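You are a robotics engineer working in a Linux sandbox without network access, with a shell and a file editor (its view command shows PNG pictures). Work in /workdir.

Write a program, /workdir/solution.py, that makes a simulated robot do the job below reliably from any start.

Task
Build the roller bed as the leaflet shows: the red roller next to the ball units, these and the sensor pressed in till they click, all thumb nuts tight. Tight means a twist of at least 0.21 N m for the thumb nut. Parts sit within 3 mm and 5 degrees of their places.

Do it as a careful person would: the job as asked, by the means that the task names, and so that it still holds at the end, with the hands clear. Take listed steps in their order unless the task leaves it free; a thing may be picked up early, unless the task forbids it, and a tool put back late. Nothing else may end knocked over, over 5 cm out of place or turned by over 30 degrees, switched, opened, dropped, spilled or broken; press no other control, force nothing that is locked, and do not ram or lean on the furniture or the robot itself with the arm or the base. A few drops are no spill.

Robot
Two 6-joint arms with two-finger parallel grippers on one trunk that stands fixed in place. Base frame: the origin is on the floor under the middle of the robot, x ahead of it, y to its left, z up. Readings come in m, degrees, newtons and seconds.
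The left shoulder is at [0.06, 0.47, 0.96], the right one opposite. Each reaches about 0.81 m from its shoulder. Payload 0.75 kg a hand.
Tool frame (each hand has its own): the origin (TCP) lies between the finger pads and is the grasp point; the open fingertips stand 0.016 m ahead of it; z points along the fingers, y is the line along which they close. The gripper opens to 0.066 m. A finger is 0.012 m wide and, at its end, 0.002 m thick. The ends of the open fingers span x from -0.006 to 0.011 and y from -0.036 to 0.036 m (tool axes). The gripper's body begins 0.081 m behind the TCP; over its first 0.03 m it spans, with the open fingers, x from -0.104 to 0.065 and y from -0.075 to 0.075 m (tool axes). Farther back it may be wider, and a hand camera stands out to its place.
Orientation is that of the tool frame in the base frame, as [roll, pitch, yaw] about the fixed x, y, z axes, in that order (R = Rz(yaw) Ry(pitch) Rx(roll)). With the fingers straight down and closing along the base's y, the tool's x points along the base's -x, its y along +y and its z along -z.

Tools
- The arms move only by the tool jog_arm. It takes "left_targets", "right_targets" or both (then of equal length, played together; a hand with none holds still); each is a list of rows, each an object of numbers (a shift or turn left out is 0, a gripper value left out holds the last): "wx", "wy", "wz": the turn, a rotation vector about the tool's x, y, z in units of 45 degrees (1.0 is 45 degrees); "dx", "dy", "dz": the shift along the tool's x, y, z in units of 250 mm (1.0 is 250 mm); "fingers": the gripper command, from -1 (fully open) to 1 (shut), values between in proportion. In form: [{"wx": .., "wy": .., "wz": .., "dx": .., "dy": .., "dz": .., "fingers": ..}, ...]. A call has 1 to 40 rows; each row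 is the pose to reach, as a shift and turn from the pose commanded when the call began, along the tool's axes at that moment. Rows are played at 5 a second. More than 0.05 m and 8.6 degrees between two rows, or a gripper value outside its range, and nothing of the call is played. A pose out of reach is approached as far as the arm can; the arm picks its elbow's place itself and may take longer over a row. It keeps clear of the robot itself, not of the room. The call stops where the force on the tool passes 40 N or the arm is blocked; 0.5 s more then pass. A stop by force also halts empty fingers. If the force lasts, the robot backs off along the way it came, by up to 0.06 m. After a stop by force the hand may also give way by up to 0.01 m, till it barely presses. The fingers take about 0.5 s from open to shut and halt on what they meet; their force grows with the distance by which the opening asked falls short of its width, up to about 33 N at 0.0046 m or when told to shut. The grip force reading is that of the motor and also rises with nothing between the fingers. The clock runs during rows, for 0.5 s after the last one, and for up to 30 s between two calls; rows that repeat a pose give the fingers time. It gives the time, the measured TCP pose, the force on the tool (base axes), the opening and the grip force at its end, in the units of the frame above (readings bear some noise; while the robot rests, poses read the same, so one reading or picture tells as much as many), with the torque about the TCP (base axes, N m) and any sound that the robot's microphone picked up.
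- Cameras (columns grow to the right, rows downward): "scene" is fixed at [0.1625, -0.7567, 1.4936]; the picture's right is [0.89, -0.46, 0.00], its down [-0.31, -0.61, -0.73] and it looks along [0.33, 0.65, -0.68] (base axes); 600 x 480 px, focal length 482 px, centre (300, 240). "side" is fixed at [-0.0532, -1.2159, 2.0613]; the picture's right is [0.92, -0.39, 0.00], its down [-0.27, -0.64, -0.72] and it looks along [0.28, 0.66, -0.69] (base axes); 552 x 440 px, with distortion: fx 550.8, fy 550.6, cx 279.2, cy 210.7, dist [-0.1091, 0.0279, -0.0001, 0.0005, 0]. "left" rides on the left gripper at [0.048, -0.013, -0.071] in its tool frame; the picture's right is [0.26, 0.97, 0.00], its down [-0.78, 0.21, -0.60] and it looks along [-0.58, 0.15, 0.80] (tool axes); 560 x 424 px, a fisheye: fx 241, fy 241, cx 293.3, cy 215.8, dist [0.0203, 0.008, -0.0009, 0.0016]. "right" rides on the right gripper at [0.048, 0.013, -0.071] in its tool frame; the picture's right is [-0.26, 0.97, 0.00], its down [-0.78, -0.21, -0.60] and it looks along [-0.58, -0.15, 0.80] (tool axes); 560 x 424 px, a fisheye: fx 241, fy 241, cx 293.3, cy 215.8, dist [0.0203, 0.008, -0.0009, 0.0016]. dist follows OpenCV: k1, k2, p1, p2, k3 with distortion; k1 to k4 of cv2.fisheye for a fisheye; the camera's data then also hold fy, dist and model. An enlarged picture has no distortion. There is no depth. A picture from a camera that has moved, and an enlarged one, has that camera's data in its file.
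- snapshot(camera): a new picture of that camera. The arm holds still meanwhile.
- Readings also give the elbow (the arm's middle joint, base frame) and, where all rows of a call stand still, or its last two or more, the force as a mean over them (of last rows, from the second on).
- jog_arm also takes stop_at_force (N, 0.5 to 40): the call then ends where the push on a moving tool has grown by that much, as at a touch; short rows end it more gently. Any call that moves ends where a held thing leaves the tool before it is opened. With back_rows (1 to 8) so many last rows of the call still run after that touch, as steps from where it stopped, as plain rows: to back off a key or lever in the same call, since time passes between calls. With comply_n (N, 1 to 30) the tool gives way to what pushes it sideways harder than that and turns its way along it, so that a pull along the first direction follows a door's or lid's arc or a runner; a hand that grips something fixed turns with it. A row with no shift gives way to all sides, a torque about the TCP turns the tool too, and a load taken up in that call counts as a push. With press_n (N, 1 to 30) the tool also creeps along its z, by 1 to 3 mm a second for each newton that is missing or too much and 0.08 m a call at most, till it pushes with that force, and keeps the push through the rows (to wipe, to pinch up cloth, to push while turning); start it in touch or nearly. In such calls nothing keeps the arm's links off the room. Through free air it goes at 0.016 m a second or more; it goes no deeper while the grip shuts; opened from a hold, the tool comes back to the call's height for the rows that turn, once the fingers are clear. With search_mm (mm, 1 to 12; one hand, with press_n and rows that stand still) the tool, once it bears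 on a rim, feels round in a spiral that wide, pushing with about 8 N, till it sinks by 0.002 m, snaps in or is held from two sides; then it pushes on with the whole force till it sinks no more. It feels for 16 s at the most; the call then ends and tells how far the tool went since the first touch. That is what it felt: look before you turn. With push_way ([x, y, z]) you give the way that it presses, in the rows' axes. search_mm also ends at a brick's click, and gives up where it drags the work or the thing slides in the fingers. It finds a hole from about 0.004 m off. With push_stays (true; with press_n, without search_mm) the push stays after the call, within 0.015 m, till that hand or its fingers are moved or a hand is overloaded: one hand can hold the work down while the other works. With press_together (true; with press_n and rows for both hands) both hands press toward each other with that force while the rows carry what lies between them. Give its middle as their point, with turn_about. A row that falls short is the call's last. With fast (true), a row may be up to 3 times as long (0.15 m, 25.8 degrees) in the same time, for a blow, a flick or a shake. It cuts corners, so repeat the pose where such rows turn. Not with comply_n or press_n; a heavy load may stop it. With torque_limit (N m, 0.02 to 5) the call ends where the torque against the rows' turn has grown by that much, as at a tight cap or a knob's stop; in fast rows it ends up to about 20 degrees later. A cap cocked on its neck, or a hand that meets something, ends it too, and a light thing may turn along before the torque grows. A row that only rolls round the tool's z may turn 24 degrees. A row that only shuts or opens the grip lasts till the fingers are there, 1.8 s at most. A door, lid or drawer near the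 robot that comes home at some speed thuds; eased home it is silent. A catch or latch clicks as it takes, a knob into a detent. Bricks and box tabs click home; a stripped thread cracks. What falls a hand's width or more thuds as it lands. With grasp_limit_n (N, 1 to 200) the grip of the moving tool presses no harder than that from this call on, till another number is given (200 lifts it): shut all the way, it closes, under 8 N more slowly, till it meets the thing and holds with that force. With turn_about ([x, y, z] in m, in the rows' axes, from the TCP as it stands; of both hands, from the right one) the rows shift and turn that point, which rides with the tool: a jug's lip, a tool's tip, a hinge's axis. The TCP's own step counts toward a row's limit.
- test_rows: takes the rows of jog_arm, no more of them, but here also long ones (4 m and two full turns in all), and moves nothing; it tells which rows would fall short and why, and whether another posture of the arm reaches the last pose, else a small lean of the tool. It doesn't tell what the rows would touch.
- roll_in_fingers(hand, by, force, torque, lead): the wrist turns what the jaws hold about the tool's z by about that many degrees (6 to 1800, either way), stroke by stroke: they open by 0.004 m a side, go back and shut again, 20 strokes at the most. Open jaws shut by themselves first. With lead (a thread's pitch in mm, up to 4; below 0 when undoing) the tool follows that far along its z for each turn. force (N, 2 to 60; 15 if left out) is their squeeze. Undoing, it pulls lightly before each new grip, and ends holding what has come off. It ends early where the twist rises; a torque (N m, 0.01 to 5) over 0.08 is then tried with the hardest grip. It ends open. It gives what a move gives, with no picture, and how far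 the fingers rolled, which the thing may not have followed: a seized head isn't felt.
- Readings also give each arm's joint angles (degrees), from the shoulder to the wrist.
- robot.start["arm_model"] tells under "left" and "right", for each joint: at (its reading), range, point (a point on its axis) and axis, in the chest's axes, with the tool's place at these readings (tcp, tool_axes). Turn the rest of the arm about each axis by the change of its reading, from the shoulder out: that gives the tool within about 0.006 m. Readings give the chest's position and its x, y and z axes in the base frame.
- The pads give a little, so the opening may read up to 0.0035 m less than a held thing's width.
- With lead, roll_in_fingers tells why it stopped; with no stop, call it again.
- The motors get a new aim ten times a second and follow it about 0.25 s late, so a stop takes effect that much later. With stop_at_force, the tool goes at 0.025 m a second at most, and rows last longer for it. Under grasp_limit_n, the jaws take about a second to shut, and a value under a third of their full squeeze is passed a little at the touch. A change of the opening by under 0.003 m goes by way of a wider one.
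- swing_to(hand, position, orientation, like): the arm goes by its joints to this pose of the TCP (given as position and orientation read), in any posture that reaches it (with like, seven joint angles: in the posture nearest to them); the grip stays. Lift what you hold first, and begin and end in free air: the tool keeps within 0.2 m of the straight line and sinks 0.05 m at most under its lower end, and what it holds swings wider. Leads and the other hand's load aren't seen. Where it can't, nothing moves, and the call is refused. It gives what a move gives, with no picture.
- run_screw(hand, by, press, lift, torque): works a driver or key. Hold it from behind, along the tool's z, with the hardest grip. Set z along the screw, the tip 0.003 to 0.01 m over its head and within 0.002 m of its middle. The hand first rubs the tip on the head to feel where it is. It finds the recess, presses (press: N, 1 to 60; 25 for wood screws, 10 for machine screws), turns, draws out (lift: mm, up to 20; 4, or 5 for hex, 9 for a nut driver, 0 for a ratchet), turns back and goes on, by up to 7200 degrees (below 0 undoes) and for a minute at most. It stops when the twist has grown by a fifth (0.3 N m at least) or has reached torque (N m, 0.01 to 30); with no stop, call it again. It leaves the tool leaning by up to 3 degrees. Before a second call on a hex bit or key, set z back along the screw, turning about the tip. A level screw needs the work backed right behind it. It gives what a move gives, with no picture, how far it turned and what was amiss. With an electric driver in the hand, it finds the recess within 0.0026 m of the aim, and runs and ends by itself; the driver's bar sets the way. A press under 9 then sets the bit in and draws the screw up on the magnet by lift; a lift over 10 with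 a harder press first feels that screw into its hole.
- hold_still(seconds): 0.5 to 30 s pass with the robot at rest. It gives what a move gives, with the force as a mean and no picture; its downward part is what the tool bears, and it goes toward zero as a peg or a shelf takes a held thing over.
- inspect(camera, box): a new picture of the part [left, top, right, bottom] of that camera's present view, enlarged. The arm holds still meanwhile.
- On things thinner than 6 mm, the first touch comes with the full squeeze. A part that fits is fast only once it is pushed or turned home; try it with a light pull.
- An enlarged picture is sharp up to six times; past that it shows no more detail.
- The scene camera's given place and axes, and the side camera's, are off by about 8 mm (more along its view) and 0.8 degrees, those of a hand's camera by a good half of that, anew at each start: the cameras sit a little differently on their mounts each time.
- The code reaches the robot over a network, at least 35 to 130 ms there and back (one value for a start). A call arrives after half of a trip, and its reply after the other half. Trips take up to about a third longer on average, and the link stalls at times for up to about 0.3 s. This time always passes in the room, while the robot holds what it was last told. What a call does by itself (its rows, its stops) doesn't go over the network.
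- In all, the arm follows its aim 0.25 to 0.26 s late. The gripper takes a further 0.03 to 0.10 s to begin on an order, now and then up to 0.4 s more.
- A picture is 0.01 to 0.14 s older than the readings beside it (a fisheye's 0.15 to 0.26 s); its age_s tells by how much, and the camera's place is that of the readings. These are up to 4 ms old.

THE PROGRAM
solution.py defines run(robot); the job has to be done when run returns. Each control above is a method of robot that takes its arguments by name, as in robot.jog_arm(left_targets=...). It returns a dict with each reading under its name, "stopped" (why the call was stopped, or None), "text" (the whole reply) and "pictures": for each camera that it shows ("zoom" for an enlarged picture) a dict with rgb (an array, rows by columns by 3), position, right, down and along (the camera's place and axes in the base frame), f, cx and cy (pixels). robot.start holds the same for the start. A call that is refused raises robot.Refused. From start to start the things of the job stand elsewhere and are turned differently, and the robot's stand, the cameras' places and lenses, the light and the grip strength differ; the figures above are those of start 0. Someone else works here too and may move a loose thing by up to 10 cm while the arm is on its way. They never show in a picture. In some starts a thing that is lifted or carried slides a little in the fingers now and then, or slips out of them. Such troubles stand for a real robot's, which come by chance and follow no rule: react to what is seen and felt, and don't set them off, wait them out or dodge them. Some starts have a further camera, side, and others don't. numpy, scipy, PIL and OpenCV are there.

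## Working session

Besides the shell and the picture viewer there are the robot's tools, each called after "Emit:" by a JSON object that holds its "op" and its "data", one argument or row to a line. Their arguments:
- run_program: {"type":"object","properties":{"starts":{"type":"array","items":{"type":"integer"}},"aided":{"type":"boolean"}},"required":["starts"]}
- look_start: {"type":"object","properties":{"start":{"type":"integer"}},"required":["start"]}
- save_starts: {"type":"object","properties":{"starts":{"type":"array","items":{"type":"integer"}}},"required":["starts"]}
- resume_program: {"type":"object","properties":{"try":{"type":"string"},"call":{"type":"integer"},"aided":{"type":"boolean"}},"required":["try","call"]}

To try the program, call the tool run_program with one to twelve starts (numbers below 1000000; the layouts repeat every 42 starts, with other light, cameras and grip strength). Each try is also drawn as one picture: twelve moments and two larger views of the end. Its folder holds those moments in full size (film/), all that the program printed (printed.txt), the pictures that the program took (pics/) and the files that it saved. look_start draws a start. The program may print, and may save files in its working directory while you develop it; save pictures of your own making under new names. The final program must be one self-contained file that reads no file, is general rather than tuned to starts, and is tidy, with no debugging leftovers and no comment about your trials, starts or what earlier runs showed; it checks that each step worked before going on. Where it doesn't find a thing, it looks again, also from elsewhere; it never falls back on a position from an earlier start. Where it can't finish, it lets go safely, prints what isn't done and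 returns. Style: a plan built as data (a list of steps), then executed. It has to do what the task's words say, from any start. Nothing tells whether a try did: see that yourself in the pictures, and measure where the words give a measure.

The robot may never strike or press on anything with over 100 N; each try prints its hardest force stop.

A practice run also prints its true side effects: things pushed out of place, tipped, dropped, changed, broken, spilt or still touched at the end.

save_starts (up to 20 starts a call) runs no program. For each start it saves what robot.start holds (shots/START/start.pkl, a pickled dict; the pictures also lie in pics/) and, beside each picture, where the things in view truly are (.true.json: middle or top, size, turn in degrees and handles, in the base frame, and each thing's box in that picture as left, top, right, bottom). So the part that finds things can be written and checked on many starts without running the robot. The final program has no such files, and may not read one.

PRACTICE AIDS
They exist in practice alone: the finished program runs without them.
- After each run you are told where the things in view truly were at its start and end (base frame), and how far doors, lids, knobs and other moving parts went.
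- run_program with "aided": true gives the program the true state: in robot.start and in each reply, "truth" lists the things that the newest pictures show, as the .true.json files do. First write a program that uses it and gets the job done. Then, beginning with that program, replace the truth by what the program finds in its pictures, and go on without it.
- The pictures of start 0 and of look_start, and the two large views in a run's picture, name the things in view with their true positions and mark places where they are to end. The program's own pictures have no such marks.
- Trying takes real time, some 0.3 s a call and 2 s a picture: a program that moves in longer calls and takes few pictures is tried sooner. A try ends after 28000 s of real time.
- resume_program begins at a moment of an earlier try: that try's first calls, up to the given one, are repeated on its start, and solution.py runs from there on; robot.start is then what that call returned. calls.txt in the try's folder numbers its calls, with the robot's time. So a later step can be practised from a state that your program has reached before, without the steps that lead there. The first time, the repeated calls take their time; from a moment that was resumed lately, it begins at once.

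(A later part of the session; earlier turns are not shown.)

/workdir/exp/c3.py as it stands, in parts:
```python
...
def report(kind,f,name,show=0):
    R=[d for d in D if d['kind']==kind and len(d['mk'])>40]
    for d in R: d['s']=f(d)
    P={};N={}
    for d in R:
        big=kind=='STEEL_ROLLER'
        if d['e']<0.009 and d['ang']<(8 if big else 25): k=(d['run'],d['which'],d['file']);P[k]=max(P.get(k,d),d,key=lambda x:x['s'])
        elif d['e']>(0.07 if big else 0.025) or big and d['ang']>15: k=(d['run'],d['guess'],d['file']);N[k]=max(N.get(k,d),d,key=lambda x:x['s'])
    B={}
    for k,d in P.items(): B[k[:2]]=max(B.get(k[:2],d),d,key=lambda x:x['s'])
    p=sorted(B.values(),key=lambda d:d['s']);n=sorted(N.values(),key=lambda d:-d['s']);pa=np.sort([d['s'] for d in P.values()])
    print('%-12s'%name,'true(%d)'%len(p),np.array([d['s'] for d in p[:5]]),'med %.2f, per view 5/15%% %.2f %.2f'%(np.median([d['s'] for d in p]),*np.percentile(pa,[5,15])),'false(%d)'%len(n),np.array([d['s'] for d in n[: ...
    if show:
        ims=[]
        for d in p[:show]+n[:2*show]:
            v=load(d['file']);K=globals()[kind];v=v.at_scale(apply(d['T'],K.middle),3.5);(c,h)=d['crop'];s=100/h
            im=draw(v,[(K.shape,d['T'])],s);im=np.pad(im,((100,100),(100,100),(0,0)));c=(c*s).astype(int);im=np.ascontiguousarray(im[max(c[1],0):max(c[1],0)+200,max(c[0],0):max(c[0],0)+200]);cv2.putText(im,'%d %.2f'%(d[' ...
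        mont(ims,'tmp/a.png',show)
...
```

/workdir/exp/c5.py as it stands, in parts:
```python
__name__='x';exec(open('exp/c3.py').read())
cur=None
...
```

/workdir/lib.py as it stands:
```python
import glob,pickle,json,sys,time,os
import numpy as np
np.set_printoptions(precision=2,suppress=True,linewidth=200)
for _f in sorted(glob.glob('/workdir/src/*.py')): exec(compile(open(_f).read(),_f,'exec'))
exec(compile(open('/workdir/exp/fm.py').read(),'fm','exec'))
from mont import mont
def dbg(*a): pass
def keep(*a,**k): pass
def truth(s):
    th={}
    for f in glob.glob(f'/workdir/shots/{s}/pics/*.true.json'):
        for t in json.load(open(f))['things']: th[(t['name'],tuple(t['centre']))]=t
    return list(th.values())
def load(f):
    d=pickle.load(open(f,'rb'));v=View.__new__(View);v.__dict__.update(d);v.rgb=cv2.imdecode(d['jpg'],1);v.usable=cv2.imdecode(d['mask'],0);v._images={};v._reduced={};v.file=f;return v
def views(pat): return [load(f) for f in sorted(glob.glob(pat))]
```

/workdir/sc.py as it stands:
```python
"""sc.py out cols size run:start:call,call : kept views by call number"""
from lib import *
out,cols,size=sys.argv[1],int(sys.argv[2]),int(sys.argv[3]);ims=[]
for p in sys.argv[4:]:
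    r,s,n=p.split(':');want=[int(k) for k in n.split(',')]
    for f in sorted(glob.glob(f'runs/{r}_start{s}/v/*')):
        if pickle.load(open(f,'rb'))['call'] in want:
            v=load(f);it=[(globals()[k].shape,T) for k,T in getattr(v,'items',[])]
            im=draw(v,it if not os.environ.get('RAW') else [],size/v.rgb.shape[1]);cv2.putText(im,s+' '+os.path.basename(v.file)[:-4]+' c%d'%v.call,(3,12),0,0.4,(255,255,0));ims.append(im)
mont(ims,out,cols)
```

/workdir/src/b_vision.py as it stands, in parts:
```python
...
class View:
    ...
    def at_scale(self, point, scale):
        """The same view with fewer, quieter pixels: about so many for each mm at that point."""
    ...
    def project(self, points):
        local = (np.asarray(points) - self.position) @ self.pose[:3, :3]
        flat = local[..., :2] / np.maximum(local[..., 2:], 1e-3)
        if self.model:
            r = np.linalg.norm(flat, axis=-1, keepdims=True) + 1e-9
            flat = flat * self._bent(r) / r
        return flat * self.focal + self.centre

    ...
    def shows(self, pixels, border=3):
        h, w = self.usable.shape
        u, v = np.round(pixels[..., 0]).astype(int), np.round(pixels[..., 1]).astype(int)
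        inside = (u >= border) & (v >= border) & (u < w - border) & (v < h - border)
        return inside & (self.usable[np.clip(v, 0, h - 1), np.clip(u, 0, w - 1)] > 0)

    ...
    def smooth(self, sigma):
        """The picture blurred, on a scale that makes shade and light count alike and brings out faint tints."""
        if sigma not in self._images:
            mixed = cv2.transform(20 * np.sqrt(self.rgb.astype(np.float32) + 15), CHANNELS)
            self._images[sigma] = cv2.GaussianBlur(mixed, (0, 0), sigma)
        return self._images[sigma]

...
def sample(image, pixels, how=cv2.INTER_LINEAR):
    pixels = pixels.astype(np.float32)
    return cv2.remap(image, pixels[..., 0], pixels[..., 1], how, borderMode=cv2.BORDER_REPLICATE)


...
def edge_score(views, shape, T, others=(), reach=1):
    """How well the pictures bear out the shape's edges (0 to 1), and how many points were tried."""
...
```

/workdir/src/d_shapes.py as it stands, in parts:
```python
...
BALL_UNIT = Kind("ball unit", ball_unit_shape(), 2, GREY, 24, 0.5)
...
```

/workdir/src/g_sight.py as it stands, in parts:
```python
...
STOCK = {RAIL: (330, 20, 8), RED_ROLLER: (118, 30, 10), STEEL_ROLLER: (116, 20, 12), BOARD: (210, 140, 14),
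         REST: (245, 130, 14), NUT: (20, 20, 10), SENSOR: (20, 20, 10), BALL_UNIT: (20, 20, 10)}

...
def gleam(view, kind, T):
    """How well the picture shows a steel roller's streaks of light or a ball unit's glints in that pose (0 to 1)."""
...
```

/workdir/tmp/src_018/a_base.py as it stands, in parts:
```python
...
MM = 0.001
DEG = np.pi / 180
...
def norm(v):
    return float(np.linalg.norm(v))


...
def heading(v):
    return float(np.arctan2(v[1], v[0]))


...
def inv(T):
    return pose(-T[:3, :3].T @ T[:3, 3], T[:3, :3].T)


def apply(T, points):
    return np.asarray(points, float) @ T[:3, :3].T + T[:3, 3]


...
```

View /workdir/tmp/a.png

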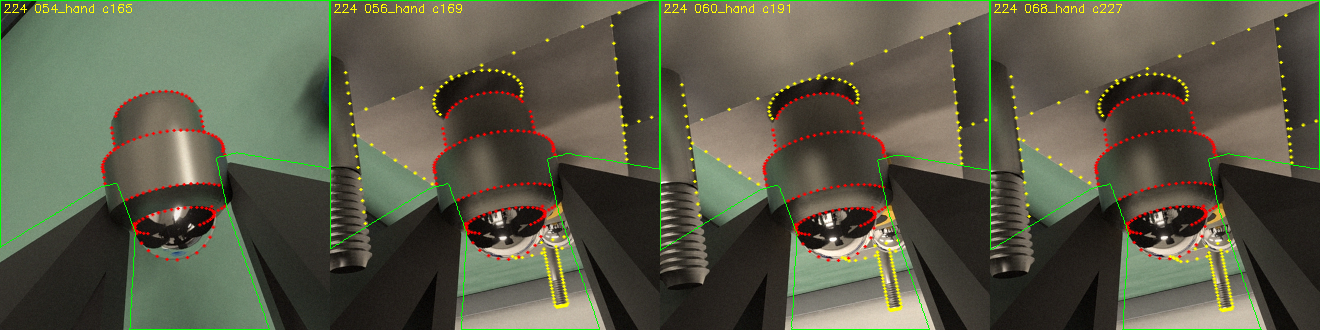

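```bash
cd /workdir && W=130 ./rng 019 224 90 150 | grep -E "leg|hover|lowered|down|press"; W=130 ./rng 019 224 225 290 | grep -E "leg|hover|lowered|down|press|TROU"; echo; W=130 ./rng 019 220 100 200 | grep -E "leg|hover|lowered|down|press|TROU|close|study"; grep -h -A1 "hover" runs/019_start*/log.txt | grep lowered | grep -v "\] \[.*\] \[.*\] \[" | sed -E 's/.*lowered \[([^]]*)\].*/\1/' | awk '{if($3>-4){n++;sx+=$1;sy+=$2;q+=$1*$1+$2*$2}} END{print n,sx/n,sy/n,sqrt(q/n)}'
```

```text
[101 215 77] hover [-0.06 0.4 0.29] ['[143 -4 49] y-88 t0']
[102 217 77] lowered [-0.08 0.27 -1.8] [-3 -2 -2.4]
[103 218 77] down [-0.35 0.04 -0.25] [-3.4 -2 -3.2]
[105 222 77] STEP press in the far ball unit
[108 226 78] leg ball unit right 25 cost 0.9+1.1 then 0.0 [140 36 24] [0 0 1]
[129 258 79] hover [-0.24 0.56 0.62] ['[144 32 51] y-91 t1']
[130 260 79] lowered [-0.57 -0.37 -2.04] [7.4 4.6 -0.7]
[131 261 79] down [-0.24 0.11 -0.15] [-2.6 -1.6 -2.4]
[133 265 79] STEP press in the near ball unit
[138 274 92] leg ball unit right -125 cost 0.4+1.0 then 6.6 [393.85 -128.82 11.75] [-0.71 -0.7 0]
[149 307 92] set down [0.73 0.07 0.68] [-5.2 -1.6 4.1]
[234 438 104] hover [-0.04 -0.17 -0.38] ['[142 -40 52] y-20 t0']
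[235 440 104] lowered [-4.57 -1.98 -9.58] [1 1 2.9]
[246 454 105] hover [0.24 0.09 -0.19] ['[142 -42 52] y-20 t1']
[247 456 105] lowered [-3.44 -1.1 -9.68] [1.8 1.3 1.9]
[248 458 105] TROUBLE the ball unit does not go in
[255 478 132] STEP press in the near ball unit
[258 509 137] leg ball unit right 10 cost 0.3+0.9 then 0.0 [140 -36 24] [0 0 1]
[278 543 137] hover [-0.02 0.24 0.59] ['[143 -40 51] y101 t1']
[279 546 137] lowered [-0.12 0.05 -1.39] [-5 -3.1 -1.4]
[280 547 137] down [-0.95 -0.31 -0.49] [6.6 4.8 0.6]
[281 548 137] press 6 [-0.47 -0.11 0.57] [12.83 9.15 0.67]
[288 561 144] leg red roller left -90 cost 1.4+0.2 then 5.3 [0 -165 30] [0 -1 0]

[100 215 72] hover [-0.13 -0.17 -0.69] ['[134 4 50] y-53 t0']
[101 217 72] lowered [0.11 0.14 -2.18] [-1.1 -0.9 -2.3]
[102 218 72] down [-0.42 -0.09 -1.26] [-1.3 -0.2 1]
[103 220 72] press 6 [-0.33 0.1 -0.03] [-6.11 -3.43 6.88]
[105 224 72] STEP press in the far ball unit
[107 227 74] study ball unit 0.66 1.00 0.66 [0.93 -0.14 -2.16] [-0.2 -0.98 0]
[109 233 76] study ball unit 0.66 1.00 1.00 [0.52 2.35 -2.1] [-0.21 -0.98 0.01]
[110 233 78] leg ball unit right -55 cost 1.4+3.1 then 0.0 [140 36 24] [0 0 1]
[112 240 78] close right ball unit 0.01 n 162 [8.14 -5.63 0.64 2.41 -0.51 -0.6]
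[112 240 78] TROUBLE the ball unit is not under the hand
[124 275 164] STEP press in the far ball unit
[126 310 172] study ball unit 0.71 1.00 0.95 [0 -1.25 -0.99] [-0.39 0.92 0.03]
[128 322 180] study ball unit 0.63 1.00 0.97 [0.31 -0.13 -1.38] [-0.38 0.92 -0.02]
[129 322 196] leg ball unit right -90 cost 1.4+0.6 then 6.3 [272.8 -146.15 12.19] [1 0.01 0]
[131 353 196] close right ball unit 0.67 n 175 [0.2 0.79 -1.35 0.72 0.3 0.11]
[144 377 196] set down [0.52 0.43 2.05] [-2 -0.3 3.3]
[148 386 197] study ball unit 0.65 1.00 1.00 [-2.14 -2.06 0.72] [0 -1 0]
[150 393 198] study ball unit 0.72 1.00 1.00 [-2.98 0.06 0.39] [-0.01 -1 0.01]
[151 393 202] leg ball unit right 45 cost 1.6+2.2 then 0.0 [140 36 24] [0 0 1]
[153 406 202] close right ball unit 0.66 n 170 [0.15 -0.49 -1.61 -0.75 0 0.02]
[172 436 204] hover [0.4 -0.22 0.6] ['[133 38 51] y41 t1']
[173 438 204] lowered [-4.62 -2.46 -9.69] [0.9 1 3.7]
[183 450 204] hover [0 -0.05 0.45] ['[134 40 51] y41 t1']
[184 453 204] lowered [-4.22 -2.11 -9.91] [2.1 1.4 1.8]
[189 458 205] hover [0.1 -0.02 -0.89] ['[133 38 52] y41 t1']
[190 461 205] lowered [-1.27 -3.23 -9.68] [-4.2 -3.9 1.3]
107 -0.101402 0.0116822 0.63924
```

```bash
cd /workdir && W=140 ./rng 019 211 150 640 | grep -E "leg|TROU|study|stock|STEP|set down|seated" | head -90
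```

```text
[150 326 95] leg ball unit right 5 cost 0.9+1.0 then 0.0 [140 -36 24] [0 0 1]
[171 365 97] STEP lay in the red roller
[174 374 98] study red roller 0.74 0.98 1.00 [-0.76 0.32 1.33] [-0.95 0.32 0.01]
[175 374 104] leg red roller left -85 cost 1.6+0.2 then 4.2 [-40 -165 30] [0 -1 0]
[186 401 104] set down [0.08 2.22 -0.55] [-1.9 1.6 -1]
[190 408 105] study red roller 0.82 0.97 1.00 [0.18 0.42 0.05] [-1 0 0.01]
[191 408 107] leg red roller right -70 cost 0.4+1.3 then 0.0 [84 0 38] [0 -1 0]
[219 460 109] seated? red roller 0.69 [-1.48 2.31 -1.51] 0.6
[222 464 109] seated? red roller 0.77 [-0.71 0.67 -0.23] 0.6
[222 464 109] STEP lay in steel roller 1
[225 473 118] study steel roller 0.69 1.00 0.99 [-1.15 -0.35 1.33] [-0.95 0.32 -0.01]
[226 473 124] leg steel roller left -85 cost 1.2+0.2 then 5.1 [-40 -165 30] [0 -1 0]
[237 507 125] set down [-1.36 2 -0.68] [6.9 -8.5 2]
[241 514 126] study steel roller 0.60 1.00 0.00 [0.59 2.15 -0.03] [-1 -0 -0]
[241 514 126] TROUBLE the steel roller is not where it was
[285 682 329] seated? red roller 0.67 [-1.24 1.54 -1.28] 0.4
[285 682 329] STEP lay in steel roller 1
[288 691 330] study steel roller 0.54 1.00 1.00 [6.56 0.29 -3.62] [-0.95 0.31 0.01]
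[290 695 331] study steel roller 0.64 1.00 1.00 [7.5 0.35 -5.22] [-0.95 0.32 -0.01]
[292 702 332] study steel roller 0.72 1.00 1.00 [6.82 0.02 -5.02] [-0.95 0.32 -0.01]
[293 702 337] leg steel roller left -85 cost 0.3+0.2 then 5.1 [-40 -165 30] [0 -1 0]
[304 729 338] set down [-0.11 17.87 -28.87] [-0.9 -2.2 14.4]
[309 743 339] study steel roller 0.92 1.00 0.73 [-0.44 -8.46 -28.42] [-1 0.01 -0]
[310 743 340] leg steel roller right -65 cost 0.6+2.0 then 0.0 [32 0 38] [0 -1 0]
[337 789 342] seated? steel roller 0.63 [-0.5 -0.38 -0.83] 1.5
[337 789 342] STEP lay in steel roller 2
[340 798 343] study steel roller 0.55 1.00 1.00 [2.94 -0.39 -5.25] [-0.95 0.32 -0.01]
[342 802 344] study steel roller 0.65 1.00 1.00 [2.54 -0.45 -3.22] [-0.95 0.31 0.01]
[344 808 344] study steel roller 0.71 1.00 1.00 [2.95 -1.16 -4.45] [-0.95 0.31 -0.01]
[345 808 345] leg steel roller left -65 cost 1.2+2.7 then 0.0 [-20 0 38] [0 -1 0]
[369 848 347] seated? steel roller 0.64 [-0.18 -1.03 1.41] 0.6
[369 848 347] STEP lay in steel roller 3
[371 853 348] study steel roller 0.38 1.00 1.00 [-4.5 1.07 7.07] [0.69 0.72 -0.04]
[373 857 348] study steel roller 0.53 1.00 1.00 [-2.04 0.11 3.64] [0.69 0.73 0.01]
[375 863 349] study steel roller 0.74 1.00 1.00 [-1.08 -0.32 5.25] [0.7 0.71 -0.02]
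[376 863 350] leg steel roller left 115 cost 0.8+1.1 then 0.0 [-72 0 38] [0 -1 0]
[402 909 352] seated? steel roller 0.67 [-0.4 1.24 0.41] 0.4
[402 909 352] STEP lay in steel roller 4
[445 1055 571] TROUBLE no steel roller is to be found
[445 1055 571] STEP lay in steel roller 4
[487 1220 806] TROUBLE no steel roller is to be found
[487 1220 806] STEP lay in steel roller 4
[489 1254 853] stock steel roller 0.78 [413.02 38.17 757.36] 0.02
[492 1293 854] study steel roller 0.63 1.00 0.12 [4.45 -10.99 11.6] [-1 0.1 -0.01]
[492 1293 854] TROUBLE the steel roller is not where it was
[533 1425 1096] stock steel roller 0.38 [416.59 28.98 772.05] 0.03
[536 1460 1096] seated? red roller 0.64 [-1.35 1.64 0.18] 0.2
[539 1462 1097] seated? steel roller 0.68 [0.74 -0.73 0.26] 0.9
[542 1465 1097] seated? steel roller 0.71 [0.21 -1.25 0.47] 0.9
[545 1468 1098] seated? steel roller 0.62 [-0.88 1.58 -0.72] 0.3
[545 1468 1098] STEP lay in steel roller 4
[548 1478 1099] study steel roller 0.60 1.00 0.00 [0.76 -1.67 -5.09] [-0.99 0.1 -0.01]
[548 1478 1099] TROUBLE the steel roller is not where it was
[592 1642 1329] seated? red roller 0.66 [-1 1.6 -0.77] 0.2
[595 1644 1329] seated? steel roller 0.69 [-0.03 -1.18 0.61] 0.8
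[598 1646 1329] seated? steel roller 0.73 [0.53 -1.13 0.67] 0.9
[601 1648 1329] seated? steel roller 0.57 [-0.45 0.96 -0.07] 0.0
[601 1648 1329] STEP lay in steel roller 4
[603 1652 1363] stock steel roller 0.57 [413.83 36 757.64] 0.03
[606 1691 1363] study steel roller 0.61 1.00 0.29 [3.67 -8.51 9.45] [-0.99 0.1 -0.01]
[608 1697 1364] study steel roller 0.68 1.00 0.97 [2.02 -10.27 8.26] [-1 0.1 -0]
[609 1697 1366] leg steel roller left -75 cost 0.3+0.8 then 0.0 [-124 0 38] [0 -1 0]
[639 1747 1368] seated? steel roller 0.66 [-0.57 0.9 0.77] 0.5
[639 1747 1368] STEP put on the far guide rail
```

```bash
cd /workdir && RAW=1 ./py sc.py tmp/a.png 4 380 019:211:241,492,548,489
```

```text
(no output)
```

View /workdir/tmp/a.png

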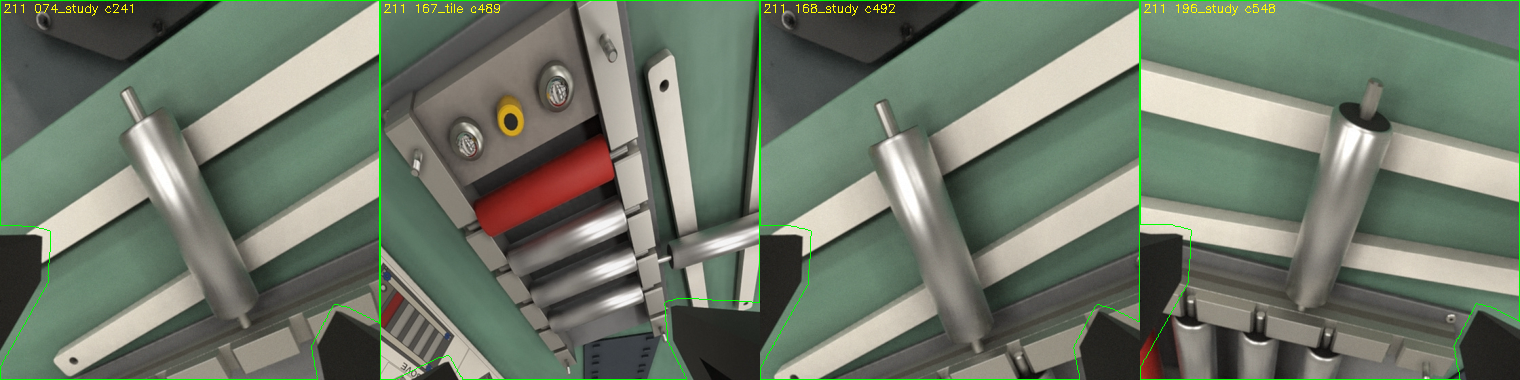

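```bash
cd /workdir && cat > exp/c8.py <<'EOF'
__name__='x';exec(open('exp/c3.py').read())
S=[];B=[]
for f in sorted(glob.glob('runs/01[89]_start*/v/*study*')):
    d=pickle.load(open(f,'rb'));k,T=d['items'][0]
    if k not in('STEEL_ROLLER','BALL_UNIT'): continue
    K=globals()[k];v0=load(f);m=apply(T,K.middle);v=v0.at_scale(m,3.5);e=edge_score([v],K.shape,T)[0]
    if K is BALL_UNIT: B.append((round(gleam(v0,K,T),2),round(e,2),f[14:17],d['call']));continue
    if e<0.5: continue
    a=heading(apply(inv(T),v.position))+np.linspace(-65,65,11)*DEG;z=np.linspace(-55,55,56)
    P=np.stack([16*np.cos(a)[:,None]+0*z,16*np.sin(a)[:,None]+0*z,z+0*a[:,None]],-1)*MM;px=v.project(apply(T,P))
    S.append(dict(patch=sample(v.smooth(0.8),px),ok=v.shows(px),name=f[14:17]+':%d'%d['call']))
pickle.dump(S,open('tmp/c8.pkl','wb'));print(len(S));print([tuple(map(str,b)) for b in sorted(B)[:14]],len(B))
EOF
./py exp/c8.py; cat > exp/c9.py <<'EOF'
__name__='x';exec(open('exp/c3.py').read());S=pickle.load(open('tmp/c8.pkl','rb'))
def cut(d): return d['patch'][:,d['ok'].all(0)]
def both(g,name):
    f=lambda d:g(cut(d)) if cut(d).shape[1]>14 else 0
    report('STEEL_ROLLER',f,name);s=sorted((f(d),d['name']) for d in S);print('      study',' '.join('%.2f(%s)'%x for x in s[:6]),'med %.2f'%s[len(s)//2][0])
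ac=lambda p:np.median(np.abs(np.diff(np.median(p[...,0],1))))
ac2=lambda p:np.median(np.abs(np.diff(p[...,0],axis=0)))
al=lambda p:np.linalg.norm(p[:,2:]-p[:,:-2],axis=-1).mean()
al2=lambda p:np.abs(p[:,2:,0]+p[:,:-2,0]-2*p[:,1:-1,0]).mean()
dome=lambda p:np.median(np.minimum(p[3:8,:,0].mean(0)-p[:2,:,0].mean(0),p[3:8,:,0].mean(0)-p[-2:,:,0].mean(0)))
both(lambda p:ac(p)/al(p),'old');both(ac,'ac');both(ac2,'ac2');both(lambda p:ac2(p)/al2(p),'ac2/al2');both(dome,'dome');both(lambda p:ac2(p)/al(p),'ac2/al')
EOF
./py exp/c9.py
```

```text
137
[('0.1', '0.5', '170', '183'), ('0.11', '0.47', '170', '832'), ('0.12', '0.42', '175', '260'), ('0.12', '0.47', '170', '572'), ('0.12', '0.47', '170', '926'), ('0.12', '0.5', '170', '658'), ('0.12', '0.56', '175', '218'), ('0.13', '0.15', '170', '789'), ('0.13', '0.23', '170', '834'), ('0.13', '0.42', '175', '239'), ('0.13', '0.43', '175', '186'), ('0.13', '0.46', '170', '744'), ('0.13', '0.47', '170', '486'), ('0.13', '0.59', '175', '207')] 123
old          true(55) [2.66 2.81 3.12 3.37 3.43] med 4.32, per view 5/15% 2.74 3.12 false(158) [5.56 4.85 4.83 4.75 1.68 1.65 1.33]
      study 0.18(180:441) 0.29(180:546) 0.37(180:276) 0.43(180:161) 0.64(210:262) 1.00(211:548) med 3.22
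ac           true(55) [20.33 20.73 21.6  23.95 23.96] med 32.95, per view 5/15% 19.33 22.80 false(158) [33.   31.53 30.49 29.45 28.8  26.19 22.94]
      study 2.53(180:441) 4.16(180:546) 5.58(180:276) 5.64(210:262) 6.17(180:161) 8.51(169:532) med 21.70
ac2          true(55) [15.71 16.52 17.59 18.39 19.82] med 29.42, per view 5/15% 15.91 19.83 false(158) [28.98 23.18 22.66 21.32 18.75 18.59 18.34]
      study 5.66(180:441) 6.29(180:161) 6.70(180:546) 6.79(180:276) 9.50(169:532) 11.85(211:373) med 21.85
ac2/al2      true(55) [4.33 4.62 4.99 5.79 5.98] med 9.16, per view 5/15% 4.58 6.26 false(158) [13.87 13.79  8.9   8.44  5.85  2.11  2.1 ]
      study 0.38(180:441) 0.54(180:161) 0.57(180:546) 0.58(180:276) 3.66(169:532) 4.25(211:373) med 8.79
dome         true(55) [42.81 57.22 62.96 63.8  72.54] med 101.16, per view 5/15% 35.45 59.46 false(158) [113.74 113.46 113.38 107.67 104.61 103.7  101.35]
      study -28.95(180:276) -28.06(180:161) -27.20(180:546) -19.98(180:441) 15.23(169:532) 16.11(219:336) med 61.31
ac2/al       true(55) [2.26 2.28 2.48 2.57 2.9 ] med 4.00, per view 5/15% 2.35 2.99 false(158) [5.29 4.49 3.99 3.75 1.85 1.54 1.51]
      study 0.41(180:441) 0.44(180:161) 0.45(180:276) 0.46(180:546) 1.49(220:300) 1.59(211:608) med 3.39
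```

```bash
cd /workdir; wc -l src/*; cat build.sh; cat dev.py; cat exp/x0.py exp/x1.py
```

```text
   106 src/a_base.py
   334 src/b_vision.py
   299 src/c_arm.py
   193 src/d_shapes.py
    90 src/e_calib.py
   195 src/f_cell.py
   424 src/g_sight.py
   197 src/h_plan.py
   468 src/i_skills.py
    64 src/j_main.py
  2370 total
#!/bin/sh
cd /workdir; cat src/*.py dev.py "$@" > solution.py; python3 -m py_compile solution.py
import pickle,time,os
np.set_printoptions(precision=2,suppress=True,linewidth=200)
_LOG=open('log.txt','w');_NOW=[0,0]
def dbg(*a):
    print('[%d %.0f %.0f]'%(_NOW[0],_NOW[1],time.process_time()),*a,file=_LOG,flush=True)
class Spy:
    def __init__(s,robot):
        s._r=robot;s.start=dict(robot.start);s.Refused=robot.Refused;s.truth=list(robot.start.get('truth') or [])
        s.start['pictures']=dict(s.start.get('pictures') or {})
        for h in HANDS:
            if h not in s.start['pictures']: s.start['pictures'].update(s.snapshot(camera=h)['pictures'])
    def __getattr__(s,name):
        f=getattr(s._r,name)
        def call(**k):
            _NOW[0]+=1;r=f(**k);_NOW[1]=r.get('time',_NOW[1])
            if r.get('truth'): s.truth=r['truth']
            if r.get('stopped'): dbg('STOPPED',name,r['stopped'])
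            for l in r['text'].split('\n'):
                if 'sound' in l or 'heard' in l: dbg('SOUND',l)
            return r
        return call
_VIEWS=[0]
def keep(view,tag,**extra):
    os.makedirs('v',exist_ok=True);_VIEWS[0]+=1
    d={k:v for k,v in view.__dict__.items() if not k.startswith('_') and k not in('rgb','usable')}
    d.update(extra,jpg=cv2.imencode('.jpg',view.rgb,[cv2.IMWRITE_JPEG_QUALITY,97,cv2.IMWRITE_JPEG_SAMPLING_FACTOR,cv2.IMWRITE_JPEG_SAMPLING_FACTOR_444])[1],mask=cv2.imencode('.png',view.usable)[1],call=_NOW[0])
    pickle.dump(d,open('v/%03d_%s.pkl'%(_VIEWS[0],tag),'wb'))
KINDS={'steel roller':STEEL_ROLLER,'brake roller':RED_ROLLER,'guide rail':RAIL,'ball unit':BALL_UNIT,'pallet sensor':SENSOR,'thumb nut':NUT,'roller rest':REST,'nut board':BOARD}
NAMES={id(globals()[k]):k for k in 'FRAME BOARD REST LEAFLET SENSOR BALL_UNIT NUT RED_ROLLER STEEL_ROLLER RAIL'.split()}
def from_truth(ts):
    out=[]
    for t in ts:
        k=KINDS.get(t['name'])
        if k is None: continue
        R=rot_z(t['yaw']*DEG)
        if 'roller' in t['name'] and k is not REST: R=R@rot_x(np.pi/2)
        out.append(Thing(k,pose(np.array(t['centre'])-R@k.middle,R)))
    return out
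def tw(A,B): return twist_between(A,B)*np.repeat([1000,1/DEG],3)
START=int(os.getcwd().split('start')[-1]) if 'start' in os.getcwd() else -1
def true_of(f,thing):
    for a,(t,h) in f.held.items(): t.pose=a.tool@h
    c=[t for t in f.robot.truth if KINDS.get(t['name']) is thing.kind and norm(t['centre']-thing.middle)<0.03]
    return ['%s y%.0f t%s'%(np.round(apply(inv(f.frame),t['centre'])*1000),t['yaw'],t.get('tilt')) for t in c]
_confirm=Fitter.confirm
Fitter.tighten=lambda s,nut,seat:None
Fitter.confirm=lambda s,t,seat: s.build_in(t,seat) if t.kind is NUT else _confirm(s,t,seat)
```

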